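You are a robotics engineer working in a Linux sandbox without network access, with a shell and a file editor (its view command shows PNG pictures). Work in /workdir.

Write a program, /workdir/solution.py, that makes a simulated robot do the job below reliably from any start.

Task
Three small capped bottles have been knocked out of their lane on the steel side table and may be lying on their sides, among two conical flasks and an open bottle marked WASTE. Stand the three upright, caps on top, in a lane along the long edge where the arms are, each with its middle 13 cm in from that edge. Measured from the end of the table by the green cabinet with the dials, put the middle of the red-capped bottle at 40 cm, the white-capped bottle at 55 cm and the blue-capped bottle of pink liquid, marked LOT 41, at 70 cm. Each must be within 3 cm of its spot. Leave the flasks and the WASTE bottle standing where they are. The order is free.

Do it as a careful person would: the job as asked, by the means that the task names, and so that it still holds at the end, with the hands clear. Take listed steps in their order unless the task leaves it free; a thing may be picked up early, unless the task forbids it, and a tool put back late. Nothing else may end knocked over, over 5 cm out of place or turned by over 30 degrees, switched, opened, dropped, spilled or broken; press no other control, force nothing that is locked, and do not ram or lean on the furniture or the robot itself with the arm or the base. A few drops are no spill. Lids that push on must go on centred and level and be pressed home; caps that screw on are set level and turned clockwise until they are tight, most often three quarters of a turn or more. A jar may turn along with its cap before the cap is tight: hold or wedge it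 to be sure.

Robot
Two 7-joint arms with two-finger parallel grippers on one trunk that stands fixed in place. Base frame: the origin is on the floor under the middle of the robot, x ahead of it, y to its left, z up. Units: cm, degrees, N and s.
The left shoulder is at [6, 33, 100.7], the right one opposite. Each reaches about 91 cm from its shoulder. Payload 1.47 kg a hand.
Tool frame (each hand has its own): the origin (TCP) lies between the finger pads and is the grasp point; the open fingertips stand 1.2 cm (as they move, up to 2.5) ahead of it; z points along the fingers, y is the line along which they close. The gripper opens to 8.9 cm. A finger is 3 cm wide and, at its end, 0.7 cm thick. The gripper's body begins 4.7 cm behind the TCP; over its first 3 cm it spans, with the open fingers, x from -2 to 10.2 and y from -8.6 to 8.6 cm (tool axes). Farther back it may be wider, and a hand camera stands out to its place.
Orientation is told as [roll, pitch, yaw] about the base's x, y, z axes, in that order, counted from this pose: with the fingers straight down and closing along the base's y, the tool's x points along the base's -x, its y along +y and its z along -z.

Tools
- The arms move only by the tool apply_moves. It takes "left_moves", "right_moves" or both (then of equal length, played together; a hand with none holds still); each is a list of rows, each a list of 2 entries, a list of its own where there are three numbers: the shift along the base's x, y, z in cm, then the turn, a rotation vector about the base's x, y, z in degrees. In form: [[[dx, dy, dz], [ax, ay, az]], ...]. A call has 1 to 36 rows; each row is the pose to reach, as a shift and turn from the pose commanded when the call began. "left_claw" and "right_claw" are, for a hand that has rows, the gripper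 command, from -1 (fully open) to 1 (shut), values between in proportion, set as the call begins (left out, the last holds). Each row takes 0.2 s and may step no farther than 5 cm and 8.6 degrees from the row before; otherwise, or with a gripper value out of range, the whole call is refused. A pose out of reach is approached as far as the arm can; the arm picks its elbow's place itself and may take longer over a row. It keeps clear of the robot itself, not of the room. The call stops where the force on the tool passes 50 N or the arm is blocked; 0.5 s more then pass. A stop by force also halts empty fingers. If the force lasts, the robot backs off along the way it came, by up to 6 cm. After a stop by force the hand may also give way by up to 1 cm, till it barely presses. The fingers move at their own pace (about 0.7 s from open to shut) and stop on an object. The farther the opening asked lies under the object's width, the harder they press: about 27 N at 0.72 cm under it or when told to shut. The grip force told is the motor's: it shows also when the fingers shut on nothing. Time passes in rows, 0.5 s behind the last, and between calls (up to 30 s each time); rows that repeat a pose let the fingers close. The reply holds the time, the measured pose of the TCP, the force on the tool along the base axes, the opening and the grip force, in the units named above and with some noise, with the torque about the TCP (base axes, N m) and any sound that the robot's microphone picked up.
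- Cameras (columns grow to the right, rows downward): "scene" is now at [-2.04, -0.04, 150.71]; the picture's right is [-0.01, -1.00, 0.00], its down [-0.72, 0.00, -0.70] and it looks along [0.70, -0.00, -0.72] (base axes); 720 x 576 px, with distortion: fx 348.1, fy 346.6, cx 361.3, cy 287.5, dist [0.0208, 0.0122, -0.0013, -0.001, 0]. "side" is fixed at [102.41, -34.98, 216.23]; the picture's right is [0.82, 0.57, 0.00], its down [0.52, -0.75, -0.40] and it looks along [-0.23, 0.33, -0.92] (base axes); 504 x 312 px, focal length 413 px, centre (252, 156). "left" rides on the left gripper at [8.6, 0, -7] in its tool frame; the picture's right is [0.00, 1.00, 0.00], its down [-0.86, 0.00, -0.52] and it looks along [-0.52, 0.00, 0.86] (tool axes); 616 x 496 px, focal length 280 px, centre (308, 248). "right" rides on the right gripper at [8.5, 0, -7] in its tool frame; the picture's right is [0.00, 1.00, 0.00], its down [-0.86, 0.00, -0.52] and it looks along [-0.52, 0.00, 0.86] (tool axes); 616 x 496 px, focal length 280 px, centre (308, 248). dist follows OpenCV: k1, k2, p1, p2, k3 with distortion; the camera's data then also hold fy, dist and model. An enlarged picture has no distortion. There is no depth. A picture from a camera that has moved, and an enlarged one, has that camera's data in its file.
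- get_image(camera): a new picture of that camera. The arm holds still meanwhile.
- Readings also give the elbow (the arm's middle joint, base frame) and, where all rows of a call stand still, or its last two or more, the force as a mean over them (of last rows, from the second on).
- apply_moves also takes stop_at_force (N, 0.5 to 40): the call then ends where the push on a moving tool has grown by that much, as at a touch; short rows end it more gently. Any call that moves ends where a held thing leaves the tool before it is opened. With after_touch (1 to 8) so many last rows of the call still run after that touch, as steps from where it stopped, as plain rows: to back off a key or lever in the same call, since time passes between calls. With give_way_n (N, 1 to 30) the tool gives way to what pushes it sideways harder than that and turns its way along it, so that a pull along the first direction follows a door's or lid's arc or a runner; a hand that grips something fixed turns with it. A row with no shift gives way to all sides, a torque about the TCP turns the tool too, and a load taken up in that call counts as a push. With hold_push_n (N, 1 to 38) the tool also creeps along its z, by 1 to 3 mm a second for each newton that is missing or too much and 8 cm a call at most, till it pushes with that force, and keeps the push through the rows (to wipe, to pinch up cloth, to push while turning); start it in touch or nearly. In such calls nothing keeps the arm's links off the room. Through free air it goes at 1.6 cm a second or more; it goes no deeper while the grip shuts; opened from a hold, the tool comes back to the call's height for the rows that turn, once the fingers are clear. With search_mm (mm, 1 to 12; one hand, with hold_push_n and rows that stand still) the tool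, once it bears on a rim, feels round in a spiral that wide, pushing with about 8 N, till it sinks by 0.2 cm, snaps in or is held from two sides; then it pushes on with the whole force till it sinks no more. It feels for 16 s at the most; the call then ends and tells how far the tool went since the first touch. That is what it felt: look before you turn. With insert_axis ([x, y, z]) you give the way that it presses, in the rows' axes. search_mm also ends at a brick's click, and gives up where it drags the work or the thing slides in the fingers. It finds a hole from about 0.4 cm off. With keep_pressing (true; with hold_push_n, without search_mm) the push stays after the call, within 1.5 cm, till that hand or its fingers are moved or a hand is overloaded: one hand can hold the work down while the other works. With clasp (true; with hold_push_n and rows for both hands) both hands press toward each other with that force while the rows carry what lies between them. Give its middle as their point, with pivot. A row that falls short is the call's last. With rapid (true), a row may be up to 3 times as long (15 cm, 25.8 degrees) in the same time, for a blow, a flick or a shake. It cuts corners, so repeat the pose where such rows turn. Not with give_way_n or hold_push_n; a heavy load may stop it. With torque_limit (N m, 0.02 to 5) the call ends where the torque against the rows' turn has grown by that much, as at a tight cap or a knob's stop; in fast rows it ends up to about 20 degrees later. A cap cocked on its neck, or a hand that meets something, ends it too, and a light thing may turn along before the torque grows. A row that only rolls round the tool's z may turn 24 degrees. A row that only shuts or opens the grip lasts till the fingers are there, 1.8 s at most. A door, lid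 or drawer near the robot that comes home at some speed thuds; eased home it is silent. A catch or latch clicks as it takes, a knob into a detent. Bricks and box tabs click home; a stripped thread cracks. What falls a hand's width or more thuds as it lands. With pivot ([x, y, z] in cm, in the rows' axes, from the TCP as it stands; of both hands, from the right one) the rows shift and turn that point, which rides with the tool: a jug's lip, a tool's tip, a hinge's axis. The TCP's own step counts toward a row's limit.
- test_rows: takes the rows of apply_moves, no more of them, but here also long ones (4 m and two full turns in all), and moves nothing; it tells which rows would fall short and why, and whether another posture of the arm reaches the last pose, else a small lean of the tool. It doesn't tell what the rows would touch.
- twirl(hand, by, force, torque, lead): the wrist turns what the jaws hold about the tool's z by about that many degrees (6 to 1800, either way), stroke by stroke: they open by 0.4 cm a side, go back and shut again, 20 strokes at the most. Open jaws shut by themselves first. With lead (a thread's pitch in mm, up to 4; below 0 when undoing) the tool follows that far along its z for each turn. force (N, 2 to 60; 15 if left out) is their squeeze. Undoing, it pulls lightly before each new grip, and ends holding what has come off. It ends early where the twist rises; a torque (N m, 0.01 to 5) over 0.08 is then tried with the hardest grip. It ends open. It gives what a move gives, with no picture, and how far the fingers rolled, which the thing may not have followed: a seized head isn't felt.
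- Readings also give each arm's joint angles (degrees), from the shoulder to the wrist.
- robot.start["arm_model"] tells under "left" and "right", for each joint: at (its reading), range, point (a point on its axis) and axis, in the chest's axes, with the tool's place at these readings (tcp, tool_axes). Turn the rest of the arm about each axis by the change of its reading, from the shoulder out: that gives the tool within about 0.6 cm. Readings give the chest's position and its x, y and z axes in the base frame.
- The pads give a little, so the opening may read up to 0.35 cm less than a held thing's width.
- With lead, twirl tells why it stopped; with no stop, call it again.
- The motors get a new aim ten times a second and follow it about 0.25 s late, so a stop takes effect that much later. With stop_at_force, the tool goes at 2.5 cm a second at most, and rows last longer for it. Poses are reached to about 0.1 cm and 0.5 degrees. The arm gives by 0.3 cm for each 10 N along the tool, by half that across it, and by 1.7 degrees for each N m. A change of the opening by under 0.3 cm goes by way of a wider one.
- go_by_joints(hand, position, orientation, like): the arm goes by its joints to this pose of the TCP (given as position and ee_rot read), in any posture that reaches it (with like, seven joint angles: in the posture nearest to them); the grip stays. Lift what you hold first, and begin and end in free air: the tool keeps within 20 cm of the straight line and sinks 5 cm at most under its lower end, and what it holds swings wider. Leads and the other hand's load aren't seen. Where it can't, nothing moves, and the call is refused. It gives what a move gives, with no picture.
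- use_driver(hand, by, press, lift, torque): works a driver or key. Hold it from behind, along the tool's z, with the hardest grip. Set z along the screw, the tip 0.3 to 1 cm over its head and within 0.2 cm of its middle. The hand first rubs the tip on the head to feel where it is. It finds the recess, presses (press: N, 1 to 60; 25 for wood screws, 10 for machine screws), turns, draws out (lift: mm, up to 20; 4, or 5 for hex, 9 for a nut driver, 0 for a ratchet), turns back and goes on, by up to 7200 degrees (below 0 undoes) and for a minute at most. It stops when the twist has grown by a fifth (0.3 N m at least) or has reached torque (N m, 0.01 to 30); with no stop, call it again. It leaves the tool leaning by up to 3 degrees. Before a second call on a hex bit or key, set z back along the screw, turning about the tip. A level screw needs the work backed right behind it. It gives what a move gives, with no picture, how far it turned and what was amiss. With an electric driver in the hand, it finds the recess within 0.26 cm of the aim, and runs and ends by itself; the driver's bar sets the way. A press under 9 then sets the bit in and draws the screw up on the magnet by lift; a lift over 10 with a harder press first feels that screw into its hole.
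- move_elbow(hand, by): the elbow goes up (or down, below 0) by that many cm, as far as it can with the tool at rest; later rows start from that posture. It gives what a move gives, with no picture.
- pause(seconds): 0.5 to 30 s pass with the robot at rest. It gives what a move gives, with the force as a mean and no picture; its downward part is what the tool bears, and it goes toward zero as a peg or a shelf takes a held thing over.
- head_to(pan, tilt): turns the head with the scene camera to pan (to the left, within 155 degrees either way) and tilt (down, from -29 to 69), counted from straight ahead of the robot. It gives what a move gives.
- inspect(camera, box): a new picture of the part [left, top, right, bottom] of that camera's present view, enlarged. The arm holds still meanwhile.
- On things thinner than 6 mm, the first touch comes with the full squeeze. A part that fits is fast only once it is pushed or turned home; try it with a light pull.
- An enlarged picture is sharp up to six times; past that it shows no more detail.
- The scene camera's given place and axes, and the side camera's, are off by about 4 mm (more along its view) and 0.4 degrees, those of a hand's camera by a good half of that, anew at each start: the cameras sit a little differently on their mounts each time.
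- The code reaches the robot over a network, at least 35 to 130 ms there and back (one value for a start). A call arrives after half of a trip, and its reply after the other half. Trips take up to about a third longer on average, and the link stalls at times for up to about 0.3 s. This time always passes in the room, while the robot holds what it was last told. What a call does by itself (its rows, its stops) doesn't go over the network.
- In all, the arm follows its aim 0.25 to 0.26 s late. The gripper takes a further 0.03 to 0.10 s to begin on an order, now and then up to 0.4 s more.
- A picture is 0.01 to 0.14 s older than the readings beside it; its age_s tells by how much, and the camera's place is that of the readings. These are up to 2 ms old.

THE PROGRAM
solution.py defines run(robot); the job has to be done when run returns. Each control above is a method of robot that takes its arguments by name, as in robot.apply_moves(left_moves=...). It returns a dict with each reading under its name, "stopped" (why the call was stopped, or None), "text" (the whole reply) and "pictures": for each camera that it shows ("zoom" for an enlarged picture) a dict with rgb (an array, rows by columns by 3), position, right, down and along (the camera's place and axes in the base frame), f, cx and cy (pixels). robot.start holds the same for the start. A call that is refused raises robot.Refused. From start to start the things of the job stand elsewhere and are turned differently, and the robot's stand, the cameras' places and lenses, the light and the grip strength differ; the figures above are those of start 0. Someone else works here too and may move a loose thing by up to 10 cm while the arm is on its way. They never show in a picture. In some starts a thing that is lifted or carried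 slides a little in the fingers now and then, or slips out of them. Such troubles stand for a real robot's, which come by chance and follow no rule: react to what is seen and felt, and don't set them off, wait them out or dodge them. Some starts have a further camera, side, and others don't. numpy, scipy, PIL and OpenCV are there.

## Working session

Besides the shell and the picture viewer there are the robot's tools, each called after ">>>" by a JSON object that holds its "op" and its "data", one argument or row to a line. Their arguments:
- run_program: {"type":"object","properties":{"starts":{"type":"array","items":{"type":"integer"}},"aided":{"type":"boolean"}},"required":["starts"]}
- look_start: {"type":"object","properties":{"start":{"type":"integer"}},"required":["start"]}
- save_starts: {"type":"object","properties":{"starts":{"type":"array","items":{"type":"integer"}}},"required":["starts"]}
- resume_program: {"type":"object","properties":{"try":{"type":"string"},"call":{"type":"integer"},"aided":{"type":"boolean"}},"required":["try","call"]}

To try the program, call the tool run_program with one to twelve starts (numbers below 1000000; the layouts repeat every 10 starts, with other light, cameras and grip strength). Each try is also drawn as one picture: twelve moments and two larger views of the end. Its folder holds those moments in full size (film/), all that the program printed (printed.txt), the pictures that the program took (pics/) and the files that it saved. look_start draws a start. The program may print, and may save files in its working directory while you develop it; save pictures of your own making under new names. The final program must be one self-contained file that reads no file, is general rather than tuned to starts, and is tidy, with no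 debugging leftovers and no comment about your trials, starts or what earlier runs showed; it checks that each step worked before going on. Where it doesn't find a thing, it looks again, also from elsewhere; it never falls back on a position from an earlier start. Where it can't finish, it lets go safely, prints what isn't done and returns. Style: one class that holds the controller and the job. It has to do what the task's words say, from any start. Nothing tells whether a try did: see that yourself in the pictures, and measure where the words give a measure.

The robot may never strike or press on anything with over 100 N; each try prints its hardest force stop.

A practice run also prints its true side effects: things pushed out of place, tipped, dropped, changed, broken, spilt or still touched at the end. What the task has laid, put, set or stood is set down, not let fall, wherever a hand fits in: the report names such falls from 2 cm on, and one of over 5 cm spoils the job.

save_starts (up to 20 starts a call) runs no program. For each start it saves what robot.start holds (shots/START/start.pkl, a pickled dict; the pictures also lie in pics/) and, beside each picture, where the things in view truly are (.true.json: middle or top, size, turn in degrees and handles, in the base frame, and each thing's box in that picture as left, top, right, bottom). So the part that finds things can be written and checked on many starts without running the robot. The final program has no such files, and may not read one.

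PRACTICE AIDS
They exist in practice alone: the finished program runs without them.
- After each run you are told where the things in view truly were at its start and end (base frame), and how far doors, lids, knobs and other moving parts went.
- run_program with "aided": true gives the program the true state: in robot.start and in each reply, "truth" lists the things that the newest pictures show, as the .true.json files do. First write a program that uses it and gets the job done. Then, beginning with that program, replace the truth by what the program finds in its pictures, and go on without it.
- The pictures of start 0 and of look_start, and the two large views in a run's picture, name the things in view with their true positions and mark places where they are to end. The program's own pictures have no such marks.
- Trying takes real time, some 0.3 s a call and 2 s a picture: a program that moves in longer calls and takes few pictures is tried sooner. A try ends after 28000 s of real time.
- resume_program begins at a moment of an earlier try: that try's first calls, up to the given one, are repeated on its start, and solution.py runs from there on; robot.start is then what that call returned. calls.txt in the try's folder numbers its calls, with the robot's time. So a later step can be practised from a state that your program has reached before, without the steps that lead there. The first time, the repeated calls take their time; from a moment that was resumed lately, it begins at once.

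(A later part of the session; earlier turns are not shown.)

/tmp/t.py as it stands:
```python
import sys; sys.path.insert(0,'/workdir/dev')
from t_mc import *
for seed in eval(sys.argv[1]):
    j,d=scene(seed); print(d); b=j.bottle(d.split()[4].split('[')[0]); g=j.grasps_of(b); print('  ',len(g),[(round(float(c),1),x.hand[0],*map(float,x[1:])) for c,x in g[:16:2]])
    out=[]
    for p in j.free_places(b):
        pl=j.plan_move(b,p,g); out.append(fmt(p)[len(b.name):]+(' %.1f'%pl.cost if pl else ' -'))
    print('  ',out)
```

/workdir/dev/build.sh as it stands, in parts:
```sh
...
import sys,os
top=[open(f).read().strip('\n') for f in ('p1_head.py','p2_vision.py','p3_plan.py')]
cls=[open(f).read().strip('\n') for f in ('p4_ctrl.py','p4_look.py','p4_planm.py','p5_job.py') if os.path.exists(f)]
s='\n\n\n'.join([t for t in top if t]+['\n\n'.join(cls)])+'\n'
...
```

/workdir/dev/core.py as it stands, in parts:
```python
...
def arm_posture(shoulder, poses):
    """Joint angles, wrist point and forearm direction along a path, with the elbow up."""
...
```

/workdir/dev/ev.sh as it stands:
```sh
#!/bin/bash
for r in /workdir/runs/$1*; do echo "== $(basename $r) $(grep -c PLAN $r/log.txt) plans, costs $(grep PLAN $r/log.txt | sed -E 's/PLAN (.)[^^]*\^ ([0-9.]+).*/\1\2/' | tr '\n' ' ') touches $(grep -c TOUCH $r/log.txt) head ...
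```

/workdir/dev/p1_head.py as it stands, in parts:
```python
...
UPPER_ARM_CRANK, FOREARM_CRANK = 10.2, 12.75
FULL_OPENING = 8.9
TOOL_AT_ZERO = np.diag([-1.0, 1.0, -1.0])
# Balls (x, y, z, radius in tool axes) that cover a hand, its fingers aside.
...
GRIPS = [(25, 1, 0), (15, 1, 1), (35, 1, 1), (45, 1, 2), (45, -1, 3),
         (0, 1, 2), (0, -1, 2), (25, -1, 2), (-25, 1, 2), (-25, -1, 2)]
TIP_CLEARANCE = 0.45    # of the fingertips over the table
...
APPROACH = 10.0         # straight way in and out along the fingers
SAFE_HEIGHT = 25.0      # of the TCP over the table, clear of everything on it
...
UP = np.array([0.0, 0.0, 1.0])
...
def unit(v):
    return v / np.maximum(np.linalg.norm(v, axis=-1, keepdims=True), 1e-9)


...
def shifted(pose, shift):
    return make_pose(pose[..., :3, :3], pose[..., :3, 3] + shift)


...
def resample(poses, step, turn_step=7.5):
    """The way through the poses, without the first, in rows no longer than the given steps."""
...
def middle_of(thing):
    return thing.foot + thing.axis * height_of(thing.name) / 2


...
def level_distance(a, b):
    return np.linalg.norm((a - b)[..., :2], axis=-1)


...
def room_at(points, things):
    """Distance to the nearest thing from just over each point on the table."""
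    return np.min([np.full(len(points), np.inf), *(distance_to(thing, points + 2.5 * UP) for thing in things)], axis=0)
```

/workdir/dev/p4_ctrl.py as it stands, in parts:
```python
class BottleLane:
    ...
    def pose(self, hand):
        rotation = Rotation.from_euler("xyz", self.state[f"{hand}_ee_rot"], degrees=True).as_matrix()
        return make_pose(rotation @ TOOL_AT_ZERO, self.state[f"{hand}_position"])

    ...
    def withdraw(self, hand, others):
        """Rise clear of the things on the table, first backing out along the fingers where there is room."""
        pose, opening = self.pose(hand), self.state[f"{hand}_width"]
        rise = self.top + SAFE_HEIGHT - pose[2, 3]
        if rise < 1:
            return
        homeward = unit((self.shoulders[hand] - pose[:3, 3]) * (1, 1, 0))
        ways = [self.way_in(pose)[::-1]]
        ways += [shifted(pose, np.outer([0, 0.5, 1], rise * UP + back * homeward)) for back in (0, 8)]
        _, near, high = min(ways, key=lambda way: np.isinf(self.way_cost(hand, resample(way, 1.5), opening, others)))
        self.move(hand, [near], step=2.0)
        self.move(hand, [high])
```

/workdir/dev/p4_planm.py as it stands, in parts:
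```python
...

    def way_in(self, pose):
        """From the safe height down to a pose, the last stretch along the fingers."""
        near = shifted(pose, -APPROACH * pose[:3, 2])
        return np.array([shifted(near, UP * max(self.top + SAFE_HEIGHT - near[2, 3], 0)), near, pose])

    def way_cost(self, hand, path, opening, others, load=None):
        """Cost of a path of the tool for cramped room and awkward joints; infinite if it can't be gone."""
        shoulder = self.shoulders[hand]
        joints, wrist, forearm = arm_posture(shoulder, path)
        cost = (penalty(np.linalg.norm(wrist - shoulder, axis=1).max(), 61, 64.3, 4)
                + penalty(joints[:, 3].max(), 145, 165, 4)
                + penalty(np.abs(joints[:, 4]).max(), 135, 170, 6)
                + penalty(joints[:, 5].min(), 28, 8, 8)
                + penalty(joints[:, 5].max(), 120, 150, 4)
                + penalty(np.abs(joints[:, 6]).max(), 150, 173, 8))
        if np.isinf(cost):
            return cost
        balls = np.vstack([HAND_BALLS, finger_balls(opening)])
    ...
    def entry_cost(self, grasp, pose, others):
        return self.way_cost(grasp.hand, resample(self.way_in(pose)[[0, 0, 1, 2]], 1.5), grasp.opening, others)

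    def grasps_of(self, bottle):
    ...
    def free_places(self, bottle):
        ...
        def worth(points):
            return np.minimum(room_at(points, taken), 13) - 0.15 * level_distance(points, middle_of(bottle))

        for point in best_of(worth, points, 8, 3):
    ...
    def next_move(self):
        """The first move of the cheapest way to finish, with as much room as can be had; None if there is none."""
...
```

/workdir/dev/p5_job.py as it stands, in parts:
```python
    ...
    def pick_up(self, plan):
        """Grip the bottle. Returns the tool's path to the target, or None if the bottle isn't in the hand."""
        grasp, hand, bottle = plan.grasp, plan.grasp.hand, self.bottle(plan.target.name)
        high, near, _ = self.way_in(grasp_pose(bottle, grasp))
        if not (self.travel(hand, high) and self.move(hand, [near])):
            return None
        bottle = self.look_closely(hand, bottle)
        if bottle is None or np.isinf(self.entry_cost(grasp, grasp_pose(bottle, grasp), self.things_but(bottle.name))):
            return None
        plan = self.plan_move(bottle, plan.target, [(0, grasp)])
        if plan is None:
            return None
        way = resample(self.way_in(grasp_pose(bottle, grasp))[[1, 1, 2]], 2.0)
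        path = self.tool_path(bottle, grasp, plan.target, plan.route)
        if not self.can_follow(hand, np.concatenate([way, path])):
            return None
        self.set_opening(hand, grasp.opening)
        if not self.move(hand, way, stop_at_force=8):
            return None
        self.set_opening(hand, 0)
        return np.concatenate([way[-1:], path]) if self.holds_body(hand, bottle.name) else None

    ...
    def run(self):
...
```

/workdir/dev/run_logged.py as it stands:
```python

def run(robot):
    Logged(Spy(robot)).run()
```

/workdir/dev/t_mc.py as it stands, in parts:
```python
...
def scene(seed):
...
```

```bash
cd /workdir/dev && export OMP_NUM_THREADS=1; (timeout 560 python3 /tmp/t.py "[7,15,35,59]" > /tmp/m1.txt &  timeout 560 python3 /tmp/t.py "[103,107,116,119]" > /tmp/m2.txt; wait); cat /tmp/m1.txt /tmp/m2.txt; python3 - <<'PY'
import sys; sys.path.insert(0,'/workdir/dev')
from t_mc import *
for seed in [7,15,35,59,103,107,116,119]:
    j,d=scene(seed); print(d,'|',*map(fmt,j.things), j.table[:2,3])
PY
```

```text
7 drop L9 n1 white[65.5, 2.0]@-45 gap 2.9
   16 [(6.1, 'l', -25.0, -1.0, -5.0, 8.9), (8.1, 'l', -25.0, -1.0, -5.0, 7.4), (8.4, 'l', -25.0, 1.0, -10.0, 8.9), (8.9, 'l', -25.0, 1.0, 0.0, 8.9), (10.4, 'l', -25.0, 1.0, -10.0, 7.4), (10.9, 'l', -25.0, 1.0, 0.0, 7.4), (13.5, 'l', -25.0, 1.0, 5.0, 8.9), (15.5, 'l', -25.0, 1.0, 5.0, 7.4)]
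   ['[70.0, -1.0]^ -', '[70.0, -1.0]@0 7.0', '[70.0, -1.0]@59 -', '[70.0, -1.0]@119 -', '[70.0, -1.0]@180 -', '[70.0, -1.0]@-120 -', '[70.0, -1.0]@-59 6.9', '[76.0, 26.0]^ -', '[76.0, 26.0]@0 57.3', '[76.0, 26.0]@59 -', '[76.0, 26.0]@119 -', '[76.0, 26.0]@180 -', '[76.0, 26.0]@-120 -', '[76.0, 26.0]@-59 60.1', '[64.0, 32.0]^ -', '[64.0, 32.0]@0 62.4', '[64.0, 32.0]@59 58.1', '[64.0, 32.0]@119 -', '[64.0, 32.0]@180 -', '[64.0, 32.0]@-120 -', '[64.0, 32.0]@-59 57.3']
15 drop L9 n2 red[70.5, -14.4]@52 gap 7.6
   20 [(2.0, 'r', -25.0, -1.0, 0.0, 8.9), (2.8, 'r', -25.0, -1.0, -5.0, 8.9), (2.8, 'r', -25.0, 1.0, -5.0, 8.9), (4.0, 'r', -25.0, -1.0, 0.0, 6.8), (4.8, 'r', -25.0, -1.0, -5.0, 6.8), (4.8, 'r', -25.0, 1.0, -5.0, 6.8), (5.0, 'r', -25.0, -1.0, -10.0, 8.9), (5.0, 'r', -25.0, 1.0, -10.0, 8.9)]
   ['[67.0, -19.0]^ -', '[67.0, -19.0]@0 4.2', '[67.0, -19.0]@59 2.3', '[67.0, -19.0]@119 -', '[67.0, -19.0]@180 -', '[67.0, -19.0]@-120 -', '[67.0, -19.0]@-59 3.6', '[67.0, -28.0]^ -', '[67.0, -28.0]@0 6.0', '[67.0, -28.0]@59 2.8', '[67.0, -28.0]@119 -', '[67.0, -28.0]@180 -', '[67.0, -28.0]@-120 -', '[67.0, -28.0]@-59 4.1', '[70.0, -37.0]^ -', '[70.0, -37.0]@0 5.1', '[70.0, -37.0]@59 3.2', '[70.0, -37.0]@119 -', '[70.0, -37.0]@180 -', '[70.0, -37.0]@-120 -', '[70.0, -37.0]@-59 4.5']
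35 drop L1 n1 white[60.9, 3.7]@0 gap 8.8
   60 [(2.0, 'l', -25.0, -1.0, 0.0, 8.9), (2.0, 'r', -25.0, -1.0, 0.0, 8.9), (2.8, 'l', -25.0, -1.0, 5.0, 8.9), (2.8, 'r', -25.0, -1.0, -5.0, 8.9), (2.8, 'r', -25.0, 1.0, -5.0, 8.9), (2.8, 'l', -25.0, -1.0, -5.0, 8.9), (4.0, 'l', -25.0, -1.0, 0.0, 7.4), (4.0, 'r', -25.0, -1.0, 0.0, 7.4)]
   ['[65.0, 4.0]^ -', '[65.0, 4.0]@0 2.2', '[65.0, 4.0]@59 2.9', '[65.0, 4.0]@119 -', '[65.0, 4.0]@180 -', '[65.0, 4.0]@-120 -', '[65.0, 4.0]@-59 3.3', '[71.0, -23.0]^ -', '[71.0, -23.0]@0 53.5', '[71.0, -23.0]@59 53.4', '[71.0, -23.0]@119 -', '[71.0, -23.0]@180 -', '[71.0, -23.0]@-120 -', '[71.0, -23.0]@-59 54.5', '[62.0, -29.0]^ -', '[62.0, -29.0]@0 58.7', '[62.0, -29.0]@59 53.6', '[62.0, -29.0]@119 -', '[62.0, -29.0]@180 -', '[62.0, -29.0]@-120 -', '[62.0, -29.0]@-59 53.6']
59 drop L7 n1 white[63.7, 5.3]@57 gap 4.3
   28 [(2.0, 'r', -25.0, -1.0, 0.0, 8.9), (2.8, 'r', -25.0, -1.0, 5.0, 8.9), (2.8, 'r', -25.0, 1.0, 5.0, 8.9), (4.0, 'r', -25.0, -1.0, 0.0, 7.4), (4.8, 'r', -25.0, -1.0, 5.0, 7.4), (4.8, 'r', -25.0, 1.0, 5.0, 7.4), (5.0, 'r', -25.0, -1.0, 10.0, 8.9), (5.0, 'r', -25.0, 1.0, 10.0, 8.9)]
   ['[64.0, 4.0]^ -', '[64.0, 4.0]@0 2.7', '[64.0, 4.0]@59 2.2', '[64.0, 4.0]@119 -', '[64.0, 4.0]@180 -', '[64.0, 4.0]@-120 -', '[64.0, 4.0]@-59 -', '[73.0, 4.0]^ -', '[73.0, 4.0]@0 6.0', '[73.0, 4.0]@59 6.3', '[73.0, 4.0]@119 -', '[73.0, 4.0]@180 -', '[73.0, 4.0]@-120 -', '[73.0, 4.0]@-59 -', '[76.0, 31.0]^ -', '[76.0, 31.0]@0 -', '[76.0, 31.0]@59 -', '[76.0, 31.0]@119 -', '[76.0, 31.0]@180 -', '[76.0, 31.0]@-120 -', '[76.0, 31.0]@-59 -']
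103 drop L5 n0 blue[70.5, 12.4]@37 gap 11.9
   36 [(2.0, 'l', -25.0, -1.0, 0.0, 8.9), (2.8, 'l', -25.0, -1.0, -5.0, 8.9), (3.2, 'l', -25.0, -1.0, 5.0, 8.9), (4.0, 'l', -25.0, -1.0, 0.0, 6.8), (4.7, 'r', -25.0, 1.0, 0.0, 8.9), (4.8, 'l', -25.0, 1.0, -5.0, 6.8), (5.0, 'l', -25.0, 1.0, -10.0, 8.9), (5.2, 'l', -25.0, 1.0, 5.0, 6.8)]
   ['[76.0, 16.0]^ -', '[76.0, 16.0]@0 2.6', '[76.0, 16.0]@59 -', '[76.0, 16.0]@119 -', '[76.0, 16.0]@180 -', '[76.0, 16.0]@-120 -', '[76.0, 16.0]@-59 4.4', '[67.0, 22.0]^ -', '[67.0, 22.0]@0 4.7', '[67.0, 22.0]@59 2.7', '[67.0, 22.0]@119 -', '[67.0, 22.0]@180 -', '[67.0, 22.0]@-120 -', '[67.0, 22.0]@-59 3.8', '[76.0, 25.0]^ -', '[76.0, 25.0]@0 3.0', '[76.0, 25.0]@59 -', '[76.0, 25.0]@119 -', '[76.0, 25.0]@180 -', '[76.0, 25.0]@-120 -', '[76.0, 25.0]@-59 5.0']
107 drop L1 n1 white[59.5, -0.9]@27 gap 3.3
   0 []
   ['[65.0, 4.0]^ -', '[65.0, 4.0]@0 -', '[65.0, 4.0]@59 -', '[65.0, 4.0]@119 -', '[65.0, 4.0]@180 -', '[65.0, 4.0]@-120 -', '[65.0, 4.0]@-59 -', '[71.0, -23.0]^ -', '[71.0, -23.0]@0 -', '[71.0, -23.0]@59 -', '[71.0, -23.0]@119 -', '[71.0, -23.0]@180 -', '[71.0, -23.0]@-120 -', '[71.0, -23.0]@-59 -', '[59.0, -29.0]^ -', '[59.0, -29.0]@0 -', '[59.0, -29.0]@59 -', '[59.0, -29.0]@119 -', '[59.0, -29.0]@180 -', '[59.0, -29.0]@-120 -', '[59.0, -29.0]@-59 -']
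116 moved L2 n0 blue[73.7, 9.7]@180 gap 0.7
   0 []
   ['[59.0, 17.0]^ -', '[59.0, 17.0]@0 -', '[59.0, 17.0]@59 -', '[59.0, 17.0]@119 -', '[59.0, 17.0]@180 -', '[59.0, 17.0]@-120 -', '[59.0, 17.0]@-59 -', '[62.0, 26.0]^ -', '[62.0, 26.0]@0 -', '[62.0, 26.0]@59 -', '[62.0, 26.0]@119 -', '[62.0, 26.0]@180 -', '[62.0, 26.0]@-120 -', '[62.0, 26.0]@-59 -', '[71.0, 35.0]^ -', '[71.0, 35.0]@0 -', '[71.0, 35.0]@59 -', '[71.0, 35.0]@119 -', '[71.0, 35.0]@180 -', '[71.0, 35.0]@-120 -', '[71.0, 35.0]@-59 -']
119 drop L4 n2 red[64.7, -10.1]@8 gap 3.8
   0 []
   ['[68.0, -16.0]^ -', '[68.0, -16.0]@0 -', '[68.0, -16.0]@59 -', '[68.0, -16.0]@119 -', '[68.0, -16.0]@180 -', '[68.0, -16.0]@-120 -', '[68.0, -16.0]@-59 -', '[59.0, -19.0]^ -', '[59.0, -19.0]@0 -', '[59.0, -19.0]@59 -', '[59.0, -19.0]@119 -', '[59.0, -19.0]@180 -', '[59.0, -19.0]@-120 -', '[59.0, -19.0]@-59 -', '[62.0, -28.0]^ -', '[62.0, -28.0]@0 -', '[62.0, -28.0]@59 -', '[62.0, -28.0]@119 -', '[62.0, -28.0]@180 -', '[62.0, -28.0]@-120 -', '[62.0, -28.0]@-59 -']
7 drop L9 n1 white[65.5, 2.0]@-45 gap 2.9 | red[75.3, -21.3]@180 waste[90.9, -4.3]^ flask[85.3, -20.7]^ flask[88.6, 13.3]^ blue[65.0, 14.0]^ white[65.5, 2.0]@-45 [ 52. -56.]
15 drop L9 n2 red[70.5, -14.4]@52 gap 7.6 | waste[90.9, -4.3]^ flask[85.3, -20.7]^ flask[88.6, 13.3]^ blue[65.0, 14.0]^ white[65.0, -1.0]^ red[70.5, -14.4]@52 [ 52. -56.]
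35 drop L1 n1 white[60.9, 3.7]@0 gap 8.8 | blue[73.6, 28.6]@180 waste[85.9, 12.6]^ flask[80.3, -4.2]^ flask[83.6, 29.1]^ red[60.0, -11.0]^ white[60.9, 3.7]@0 [ 47. -51.]
59 drop L7 n1 white[63.7, 5.3]@57 gap 4.3 | red[75.3, -26.7]@180 waste[90.9, -7.8]^ flask[85.3, -26.1]^ flask[88.6, 8.0]^ blue[65.0, 19.0]^ white[63.7, 5.3]@57 [ 52. -51.]
103 drop L5 n0 blue[70.5, 12.4]@37 gap 11.9 | red[75.3, -30.2]@180 waste[90.9, -13.0]^ white[75.1, -14.0]@180 flask[85.3, -29.6]^ flask[88.6, 4.3]^ blue[70.5, 12.4]@37 [ 52. -51.]
107 drop L1 n1 white[59.5, -0.9]@27 gap 3.3 | blue[73.6, 28.6]@180 waste[85.9, 12.6]^ flask[80.3, -4.2]^ flask[83.6, 29.1]^ red[60.0, -11.0]^ white[59.5, -0.9]@27 [ 47. -51.]
116 moved L2 n0 blue[73.7, 9.7]@180 gap 0.7 | red[63.5, -17.6]@180 waste[79.1, -0.5]^ white[63.3, -1.5]@180 flask[73.5, -17.0]^ flask[76.8, 17.0]^ blue[73.7, 9.7]@180 [ 47. -56.]
119 drop L4 n2 red[64.7, -10.1]@8 gap 3.8 | waste[85.9, -12.8]^ flask[80.3, -31.2]^ flask[83.6, 2.6]^ blue[60.0, 14.0]^ white[60.0, -1.0]^ red[64.7, -10.1]@8 [ 47. -56.]
```

```bash
cd /workdir/dev && python3 - <<'PY'
def sub(f,a,b,n=1):
    s=open(f).read(); assert s.count(a)==n,(f,a,s.count(a)); open(f,'w').write(s.replace(a,b))
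sub('p4_planm.py','''    def way_in(self, pose):
        """From the safe height down to a pose, the last stretch along the fingers."""
        near = shifted(pose, -APPROACH * pose[:3, 2])
        return np.array([shifted(near, UP * max(self.top + SAFE_HEIGHT - near[2, 3], 0)), near, pose])
''','''    def way_in(self, hand, pose):
        """From the safe height, within easy reach, down to a pose, the last stretch along the fingers."""
        near = shifted(pose, -APPROACH * pose[:3, 2])
        return np.array([self.raised(hand, near), near, pose])

    def raised(self, hand, pose):
        high = shifted(pose, UP * max(self.top + SAFE_HEIGHT - pose[2, 3], 0))
        reach = arm_posture(self.shoulders[hand], high[None])[1][0] - self.shoulders[hand]
        excess = np.linalg.norm(reach[:2]) - np.sqrt(max(EASY_REACH ** 2 - reach[2] ** 2, 0))
        return shifted(high, -max(excess, 0) * unit(reach * (1, 1, 0)))
''')
sub('p4_planm.py','.max(), 61, 64.3, 4)','.max(), EASY_REACH, FULL_REACH, 4)')
sub('p4_planm.py','''        return self.way_cost(grasp.hand, resample(self.way_in(pose)[[0, 0, 1, 2]], 1.5), grasp.opening, others)
''','''        way = resample(self.way_in(grasp.hand, pose)[[0, 0, 1, 2]], 1.5)
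        return self.way_cost(grasp.hand, way, grasp.opening, others)
''')
sub('p4_planm.py','''            return np.minimum(room_at(points, taken), 13) - 0.15 * level_distance(points, middle_of(bottle))
''','''            trouble = 0.15 * level_distance(points, middle_of(bottle)) + 0.5 * points[:, 0]
            return np.minimum(room_at(points, taken), 11) - trouble
''')
sub('p1_head.py','''FULL_OPENING = 8.9
''','''EASY_REACH, FULL_REACH = 61.0, 64.3     # from the shoulder to the wrist
FULL_OPENING = 8.9
''')
sub('p1_head.py','''(25, -1, 2), (-25, 1, 2), (-25, -1, 2)]''','''(25, -1, 2), (-12, 1, 3), (-12, -1, 3), (-25, 1, 4), (-25, -1, 4)]''')
sub('p5_job.py','self.way_in(grasp_pose','self.way_in(hand, grasp_pose',2)
sub('p4_ctrl.py','''        rise = self.top + SAFE_HEIGHT - pose[2, 3]
        if rise < 1:
            return
        homeward = unit((self.shoulders[hand] - pose[:3, 3]) * (1, 1, 0))
        ways = [self.way_in(pose)[::-1]]
        ways += [shifted(pose, np.outer([0, 0.5, 1], rise * UP + back * homeward)) for back in (0, 8)]
        _, near, high = min(ways, key=lambda way: np.isinf(self.way_cost(hand, resample(way, 1.5), opening, others)))
''','''        if pose[2, 3] > self.top + SAFE_HEIGHT - 1:
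            return
        lifted = shifted(pose, 6 * UP)
        ways = self.way_in(hand, pose), [self.raised(hand, lifted), lifted, pose]
        high, near, _ = min(ways, key=lambda way: np.isinf(self.way_cost(hand, resample(way, 1.5), opening, others)))
''')
PY
./build.sh run_logged.py; export OMP_NUM_THREADS=1; (timeout 560 python3 t_mc.py "[7,15,35,59]" v > /tmp/m1.txt &  timeout 560 python3 t_mc.py "[103,107,116,119]" v > /tmp/m2.txt; wait); cat /tmp/m1.txt /tmp/m2.txt
```

```text
963 core.py
    white[64.0, -1.0]@-59 3.4 ('left', -12, 1, 0, 8.9) [-14.5, [65.5, 2.0, 0.0], [64.0, -1.0, 0.0], 1.2]
    white[65.0, -1.0]^ 2.2 ('right', 25, 1, -5, 8.9) [45.0, [65.0, -1.0, 0.0], [65.0, -1.0, 0.0], 1.2]
    red[65.0, -16.0]^ 4.0 ('right', 25, 1, -5, 8.9) [-90.0, [65.0, -16.0, 0.0], [65.0, -16.0, 0.0], 1.2]
7 drop L9 n1 white[65.5, 2.0]@-45 gap 2.9 True ['w3.4*', 'w2.2', 'r4.0'] 59
    red[64.0, -25.0]@59 3.8 ('right', -12, -1, 0, 8.9) [7.4, [70.5, -14.4, 0.0], [64.0, -25.0, 0.0], 1.2]
    red[65.0, -16.0]^ 2.0 ('right', 15, 1, 0, 8.9) [0.0, [64.0, -25.0, 0.0], [65.0, -16.0, 0.0], 1.2]
15 drop L9 n2 red[70.5, -14.4]@52 gap 7.6 True ['r3.8*', 'r2.0'] 8
    white[59.0, 4.0]@59 2.7 ('left', 0, 1, 0, 8.9) [59.7, [60.9, 3.7, 0.0], [60.9, 3.7, 0.0], 1.2]
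    white[60.0, 4.0]^ 0.5 ('left', 25, 1, 0, 8.9) [-45.0, [60.0, 4.0, 0.0], [60.0, 4.0, 0.0], 1.2]
    blue[60.0, 19.0]^ 6.3 ('left', 25, 1, 10, 8.9) [75.0, [73.6, 28.6, 0.0], [60.0, 19.0, 0.0], 1.2]
35 drop L1 n1 white[60.9, 3.7]@0 gap 8.8 True ['w2.7*', 'w0.5', 'b6.3'] 25
    white[65.0, 4.0]^ 3.3 ('left', 15, 1, -5, 8.9) [0.0, [65.0, 4.0, 0.0], [65.0, 4.0, 0.0], 1.2]
    red[65.0, -11.0]^ 6.3 ('right', 25, 1, -10, 8.9) [-75.0, [65.0, -20.7, 0.0], [65.0, -11.0, 0.0], 1.2]
59 drop L7 n1 white[63.7, 5.3]@57 gap 4.3 True ['w3.3', 'r6.3'] 5
    blue[64.0, 19.0]@59 3.7 ('left', -12, -1, 0, 8.9) [22.7, [70.5, 12.4, 0.0], [64.0, 19.0, 0.0], 1.2]
    blue[65.0, 19.0]^ 0.1 ('left', 25, 1, 0, 8.9) [0.0, [65.0, 19.0, 0.0], [65.0, 19.0, 0.0], 1.2]
    white[65.0, 4.0]^ 3.7 ('right', 25, 1, -5, 8.9) [-90.0, [65.0, -8.0, 0.0], [65.0, -8.0, 0.0], 1.2]
    red[65.0, -11.0]^ 8.4 ('right', 25, 1, -10, 8.9) [-90.0, [65.0, -11.0, 0.0], [65.0, -11.0, 0.0], 1.2]
103 drop L5 n0 blue[70.5, 12.4]@37 gap 11.9 True ['b3.7*', 'b0.1', 'w3.7', 'r8.4'] 207
    white[60.0, 4.0]^ 7.8 ('left', 15, 1, 10, 8.9) [-30.0, [60.0, 4.0, 0.0], [60.0, 4.0, 0.0], 1.2]
    blue[60.0, 19.0]^ 6.3 ('left', 25, 1, 10, 8.9) [75.0, [73.6, 28.6, 0.0], [60.0, 19.0, 0.0], 1.2]
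107 drop L1 n1 white[59.5, -0.9]@27 gap 3.3 True ['w7.8', 'b6.3'] 6
```

```bash
cd /workdir/dev && export OMP_NUM_THREADS=1; cat > /tmp/prof.py <<'PY'
import sys; sys.path.insert(0,'/workdir/dev')
from t_mc import *
import cProfile,pstats
j,d=scene(7); cProfile.run('j.next_move()','/tmp/p.out'); pstats.Stats('/tmp/p.out').sort_stats('cumtime').print_stats(22)
PY
python3 /tmp/prof.py | tail -30 | cut -c1-150
```

```text
         65024302 function calls (64814579 primitive calls) in 83.874 seconds

   Ordered by: cumulative time
   List reduced from 250 to 22 due to restriction <22>

   ncalls  tottime  percall  cumtime  percall filename:lineno(function)
        1    0.000    0.000   83.881   83.881 {built-in method builtins.exec}
        1    0.000    0.000   83.881   83.881 <string>:1(<module>)
        1    0.000    0.000   83.881   83.881 /workdir/dev/core.py:860(next_move)
       73    0.304    0.004   61.537    0.843 /workdir/dev/core.py:781(plan_move)
    25584    0.285    0.000   58.163    0.002 /workdir/dev/core.py:740(entry_cost)
    23/10    0.003    0.000   53.815    5.381 /workdir/dev/core.py:842(best_order)
    22/10    0.000    0.000   50.310    5.031 /workdir/dev/core.py:835(cost_after)
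    35680    1.533    0.000   45.194    0.001 /workdir/dev/core.py:709(way_cost)
    61264   11.428    0.000   38.124    0.001 /workdir/dev/core.py:411(arm_posture)
  183/178    0.000    0.000   30.066    0.169 {built-in method builtins.next}
       10    0.000    0.000   30.066    3.007 /workdir/dev/core.py:853(detours)
584595/374902    0.252    0.000   29.129    0.000 {built-in method builtins.sorted}
       44    0.001    0.000   28.961    0.658 /workdir/dev/core.py:857(<genexpr>)
       33    0.099    0.003   22.315    0.676 /workdir/dev/core.py:744(grasps_of)
    82169   11.988    0.000   17.625    0.000 /workdir/dev/core.py:178(distance_to)
    25584    0.084    0.000   17.094    0.001 /workdir/dev/core.py:698(way_in)
    25584    0.334    0.000   16.586    0.001 /workdir/dev/core.py:703(raised)
    25584    1.546    0.000   10.380    0.000 /workdir/dev/core.py:147(resample)
  1195508    3.206    0.000    9.264    0.000 /workdir/dev/core.py:95(unit)
   122564    0.610    0.000    9.008    0.000 /workdir/dev/core.py:109(angle_about)
```

>>> {"op": "run_program", "data": {
  "starts": [1314,1415,1516,1617,1718,1819,1920,2021,2122,2223]
}}

```text
start 1314: the program ran to its end; ended at 151 s after 79 calls; force stops 0; side effects: none; picture: runs/014_start1314/film.png
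truly, at the start (base frame, cm): pure water bottle middle [70.3, -13.8, 88.1], turned 91.0 degrees; side table top top [85.0, 0.0, 85.0], turned -180.0 degrees; sample bottle middle [73.8, 2.2, 87.7], turned 88.0 degrees; standard bottle middle [70.5, -31.8, 87.8], turned 90.0 degrees
truly, at the end (base frame, cm): pure water bottle middle [60.1, -1.0, 91.4], turned 94.0 degrees; side table top top [85.0, 0.0, 85.0], turned -180.0 degrees; sample bottle middle [60.3, 13.4, 90.6], turned -105.0 degrees; standard bottle middle [60.1, -16.3, 90.6], turned -21.0 degrees; bottle cap middle [60.1, -16.3, 95.7], turned -21.0 degrees; bottle cap middle [60.3, 13.4, 95.7], turned -105.0 degrees; bottle cap middle [60.1, -1.0, 97.2], turned 94.0 degrees; conical flask middle [80.3, -31.2, 92.2], turned -180.0 degrees

start 1415: the program ran to its end; ended at 150 s after 81 calls; force stops 0; side effects: none; picture: runs/014_start1415/film.png
truly, at the start (base frame, cm): pure water bottle middle [75.3, -14.0, 88.1], turned 91.0 degrees; side table top top [90.0, 5.0, 85.0], turned -180.0 degrees; sample bottle middle [78.8, 3.8, 87.7], turned 88.0 degrees; standard bottle middle [75.5, -30.2, 87.8], turned 90.0 degrees
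truly, at the end (base frame, cm): pure water bottle middle [65.0, 4.4, 91.4], turned 45.0 degrees; side table top top [90.0, 5.0, 85.0], turned -180.0 degrees; sample bottle middle [64.8, 18.7, 90.6], turned -103.0 degrees; standard bottle middle [65.0, -10.9, 90.6], turned 66.0 degrees; bottle cap middle [64.8, 18.7, 95.7], turned -103.0 degrees; bottle cap middle [65.0, -10.9, 95.7], turned 66.0 degrees; bottle cap middle [65.0, 4.4, 97.2], turned 45.0 degrees

start 1516: the program ran to its end; ended at 144 s after 79 calls; force stops 0; side effects: none; picture: runs/014_start1516/film.png
truly, at the start (base frame, cm): pure water bottle middle [70.3, -12.2, 88.1], turned 91.0 degrees; side table top top [85.0, -5.0, 85.0], turned 180.0 degrees; sample bottle middle [73.7, 4.5, 87.8], turned 90.0 degrees; standard bottle middle [70.5, -29.1, 87.8], turned 91.0 degrees
truly, at the end (base frame, cm): pure water bottle middle [59.8, -5.8, 91.4], turned 91.0 degrees; side table top top [85.0, -5.0, 85.0], turned 180.0 degrees; sample bottle middle [60.1, 8.7, 90.6], turned -122.0 degrees; standard bottle middle [59.9, -20.9, 90.6], turned 90.0 degrees; bottle cap middle [59.9, -20.9, 95.7], turned 90.0 degrees; bottle cap middle [60.1, 8.7, 95.7], turned -122.0 degrees; bottle cap middle [59.8, -5.8, 97.2], turned 91.0 degrees; conical flask middle [80.5, -29.2, 92.2], turned -179.0 degrees

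start 1617: the program ran to its end; ended at 209 s after 110 calls; force stops 0; side effects: none; picture: runs/014_start1617/film.png
truly, at the start (base frame, cm): pure water bottle middle [75.3, -8.8, 88.1], turned 91.0 degrees; side table top top [90.0, 5.0, 85.0], turned 180.0 degrees; sample bottle middle [78.8, 7.5, 87.8], turned 90.0 degrees; standard bottle middle [75.5, -26.7, 87.8], turned 90.0 degrees
truly, at the end (base frame, cm): pure water bottle middle [64.9, 4.0, 91.4], turned 58.0 degrees; side table top top [90.0, 5.0, 85.0], turned 180.0 degrees; sample bottle middle [65.0, 18.4, 90.6], turned -104.0 degrees; standard bottle middle [64.7, -10.8, 90.6], turned 81.0 degrees; bottle cap middle [65.0, 18.4, 95.7], turned -104.0 degrees; bottle cap middle [64.7, -10.8, 95.7], turned 81.0 degrees; bottle cap middle [64.9, 4.0, 97.2], turned 58.0 degrees

start 1718: the program ran to its end; ended at 147 s after 79 calls; force stops 0; side effects: none; picture: runs/014_start1718/film.png
truly, at the start (base frame, cm): pure water bottle middle [70.3, -9.7, 88.1], turned 91.0 degrees; side table top top [85.0, 0.0, 85.0], turned 180.0 degrees; sample bottle middle [73.8, 6.9, 87.7], turned 88.0 degrees; standard bottle middle [70.5, -27.1, 87.8], turned 90.0 degrees
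truly, at the end (base frame, cm): pure water bottle middle [60.0, -1.0, 91.4], turned 91.0 degrees; side table top top [85.0, 0.0, 85.0], turned 180.0 degrees; sample bottle middle [60.1, 13.8, 90.6], turned -119.0 degrees; standard bottle middle [60.0, -15.9, 90.6], turned 81.0 degrees; bottle cap middle [60.0, -15.9, 95.7], turned 81.0 degrees; bottle cap middle [60.1, 13.8, 95.7], turned -119.0 degrees; bottle cap middle [60.0, -1.0, 97.2], turned 91.0 degrees; conical flask middle [80.3, -26.5, 92.2], turned 180.0 degrees

start 1819: the program ran to its end; ended at 153 s after 84 calls; force stops 0; side effects: none; picture: runs/014_start1819/film.png
truly, at the start (base frame, cm): pure water bottle middle [75.3, -5.2, 88.1], turned 91.0 degrees; side table top top [90.0, 0.0, 85.0], turned -180.0 degrees; sample bottle middle [78.8, 8.3, 87.8], turned 90.0 degrees; standard bottle middle [75.5, -21.2, 87.8], turned 90.0 degrees
truly, at the end (base frame, cm): pure water bottle middle [65.1, -1.3, 91.4], turned 16.0 degrees; side table top top [90.0, 0.0, 85.0], turned -180.0 degrees; sample bottle middle [65.0, 13.8, 90.6], turned 165.0 degrees; standard bottle middle [65.5, -16.7, 90.6], turned 81.0 degrees; bottle cap middle [65.5, -16.7, 95.7], turned 81.0 degrees; bottle cap middle [65.0, 13.8, 95.7], turned 165.0 degrees; bottle cap middle [65.1, -1.3, 97.2], turned 16.0 degrees

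start 1920: the program ran to its end; ended at 148 s after 79 calls; force stops 0; side effects: none; picture: runs/014_start1920/film.png
truly, at the start (base frame, cm): pure water bottle middle [62.9, -1.5, 88.1], turned 91.0 degrees; side table top top [85.0, 0.0, 85.0], turned -180.0 degrees; sample bottle middle [66.4, 16.5, 87.8], turned 90.0 degrees; standard bottle middle [63.1, -17.6, 87.8], turned 90.0 degrees
truly, at the end (base frame, cm): pure water bottle middle [59.9, -1.1, 91.4], turned -117.0 degrees; side table top top [85.0, 0.0, 85.0], turned -180.0 degrees; sample bottle middle [60.1, 14.0, 90.6], turned -115.0 degrees; standard bottle middle [59.9, -15.9, 90.6], turned 27.0 degrees; bottle cap middle [59.9, -15.9, 95.7], turned 27.0 degrees; bottle cap middle [60.1, 14.0, 95.7], turned -115.0 degrees; bottle cap middle [59.9, -1.1, 97.2], turned -117.0 degrees; conical flask middle [72.9, -17.0, 92.2], turned -180.0 degrees; conical flask middle [76.2, 17.0, 92.2], turned 180.0 degrees

start 2021: the program ran to its end; ended at 146 s after 78 calls; force stops 0; side effects: none; picture: runs/014_start2021/film.png
truly, at the start (base frame, cm): pure water bottle middle [70.3, 11.6, 88.1], turned 91.0 degrees; side table top top [85.0, 5.0, 85.0], turned 180.0 degrees; sample bottle middle [73.8, 28.6, 87.8], turned 90.0 degrees; standard bottle middle [70.5, -4.8, 87.8], turned 90.0 degrees
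truly, at the end (base frame, cm): pure water bottle middle [60.0, 3.8, 91.4], turned -140.0 degrees; side table top top [85.0, 5.0, 85.0], turned 180.0 degrees; sample bottle middle [60.0, 18.6, 90.6], turned -125.0 degrees; standard bottle middle [59.9, -10.8, 90.6], turned 90.0 degrees; bottle cap middle [60.0, 18.6, 95.7], turned -125.0 degrees; bottle cap middle [59.9, -10.8, 95.7], turned 90.0 degrees; bottle cap middle [60.0, 3.8, 97.2], turned -140.0 degrees

start 2122: the program ran to its end; ended at 182 s after 96 calls; force stops 0; side effects: none; picture: runs/014_start2122/film.png
truly, at the start (base frame, cm): pure water bottle middle [63.5, -1.5, 88.1], turned 91.0 degrees; side table top top [85.0, 0.0, 85.0], turned -180.0 degrees; sample bottle middle [67.0, 16.5, 87.8], turned 90.0 degrees; standard bottle middle [63.7, -17.6, 87.8], turned 90.0 degrees
truly, at the end (base frame, cm): pure water bottle middle [60.2, -1.4, 91.4], turned -23.0 degrees; side table top top [85.0, 0.0, 85.0], turned -180.0 degrees; sample bottle middle [60.2, 13.6, 90.6], turned -115.0 degrees; standard bottle middle [60.2, -16.2, 90.6], turned 41.0 degrees; bottle cap middle [60.2, -16.2, 95.7], turned 41.0 degrees; bottle cap middle [60.2, 13.6, 95.7], turned -115.0 degrees; bottle cap middle [60.2, -1.4, 97.2], turned -23.0 degrees; conical flask middle [73.7, -17.0, 92.2], turned -179.0 degrees; conical flask middle [76.8, 17.0, 92.2], turned -180.0 degrees

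start 2223: the program ran to its end; ended at 137 s after 78 calls; force stops 0; side effects: none; picture: runs/014_start2223/film.png
truly, at the start (base frame, cm): pure water bottle middle [66.9, -1.2, 88.1], turned 91.0 degrees; side table top top [85.0, 0.0, 85.0], turned 180.0 degrees; sample bottle middle [70.3, 16.6, 87.8], turned 90.0 degrees; standard bottle middle [67.1, -17.6, 87.8], turned 90.0 degrees; bottle cap middle [62.1, -17.6, 87.8], turned 90.0 degrees; bottle cap middle [61.1, -1.3, 88.1], turned 91.0 degrees; bottle cap middle [65.3, 16.6, 87.8], turned 90.0 degrees
truly, at the end (base frame, cm): pure water bottle middle [60.1, -1.1, 91.4], turned -127.0 degrees; side table top top [85.0, 0.0, 85.0], turned 180.0 degrees; sample bottle middle [60.2, 14.0, 90.6], turned -113.0 degrees; standard bottle middle [60.3, -16.2, 90.6], turned 86.0 degrees; bottle cap middle [60.3, -16.2, 95.7], turned 86.0 degrees; bottle cap middle [60.2, 14.0, 95.7], turned -113.0 degrees; bottle cap middle [60.1, -1.1, 97.2], turned -127.0 degrees; conical flask middle [77.1, -17.1, 92.2], turned -179.0 degrees
```

```bash
cd /workdir/dev && ./ev.sh 014
```

```text
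== 014_start1314 3 plans, costs b2.0 w2.7 r9.5  touches 3 heads 1 elbows 0
== 014_start1415 3 plans, costs b2.7 w4.0 r10.4  touches 3 heads 1 elbows 0
== 014_start1516 3 plans, costs b1.8 w2.0 r9.0  touches 3 heads 1 elbows 0
== 014_start1617 4 plans, costs b2.6 w3.0 w4.6 r8.1  touches 4 heads 1 elbows 0
EVENT slid [-0.08  0.35 -2.02] 44.9
EVENT failure ('white', 'right', 25, 1)
EVENT slid [ 0.23  0.99 -0.51] 5.8
== 014_start1718 3 plans, costs b1.9 w2.3 r7.2  touches 3 heads 1 elbows 0
== 014_start1819 3 plans, costs b2.6 w2.6 r5.1  touches 3 heads 1 elbows 0
EVENT slid [ 0.5   0.84 -1.09] 3.0
== 014_start1920 3 plans, costs r4.6 w1.1 b1.9  touches 3 heads 1 elbows 0
== 014_start2021 3 plans, costs r1.5 w2.0 b5.4  touches 3 heads 1 elbows 0
== 014_start2122 4 plans, costs b1.9 w1.2 w2.9 r4.5  touches 3 heads 1 elbows 0
EVENT failure ('white', 'right', 25, 1)
  92.8 apply r [62.4, -1.4, 93.9] w 0.0 g 22.9 Fz 0.2 J [20, 39, 4, 68, 17, 76, -104] E [27, -25, 120] !! stopped in row 1 (right hand): the held thing left the tool; the commanded pose is now the measured one
== 014_start2223 3 plans, costs r2.3 w1.3 b2.0  touches 3 heads 1 elbows 0
EVENT slid [-0.45  2.3  -0.73] 15.0
```

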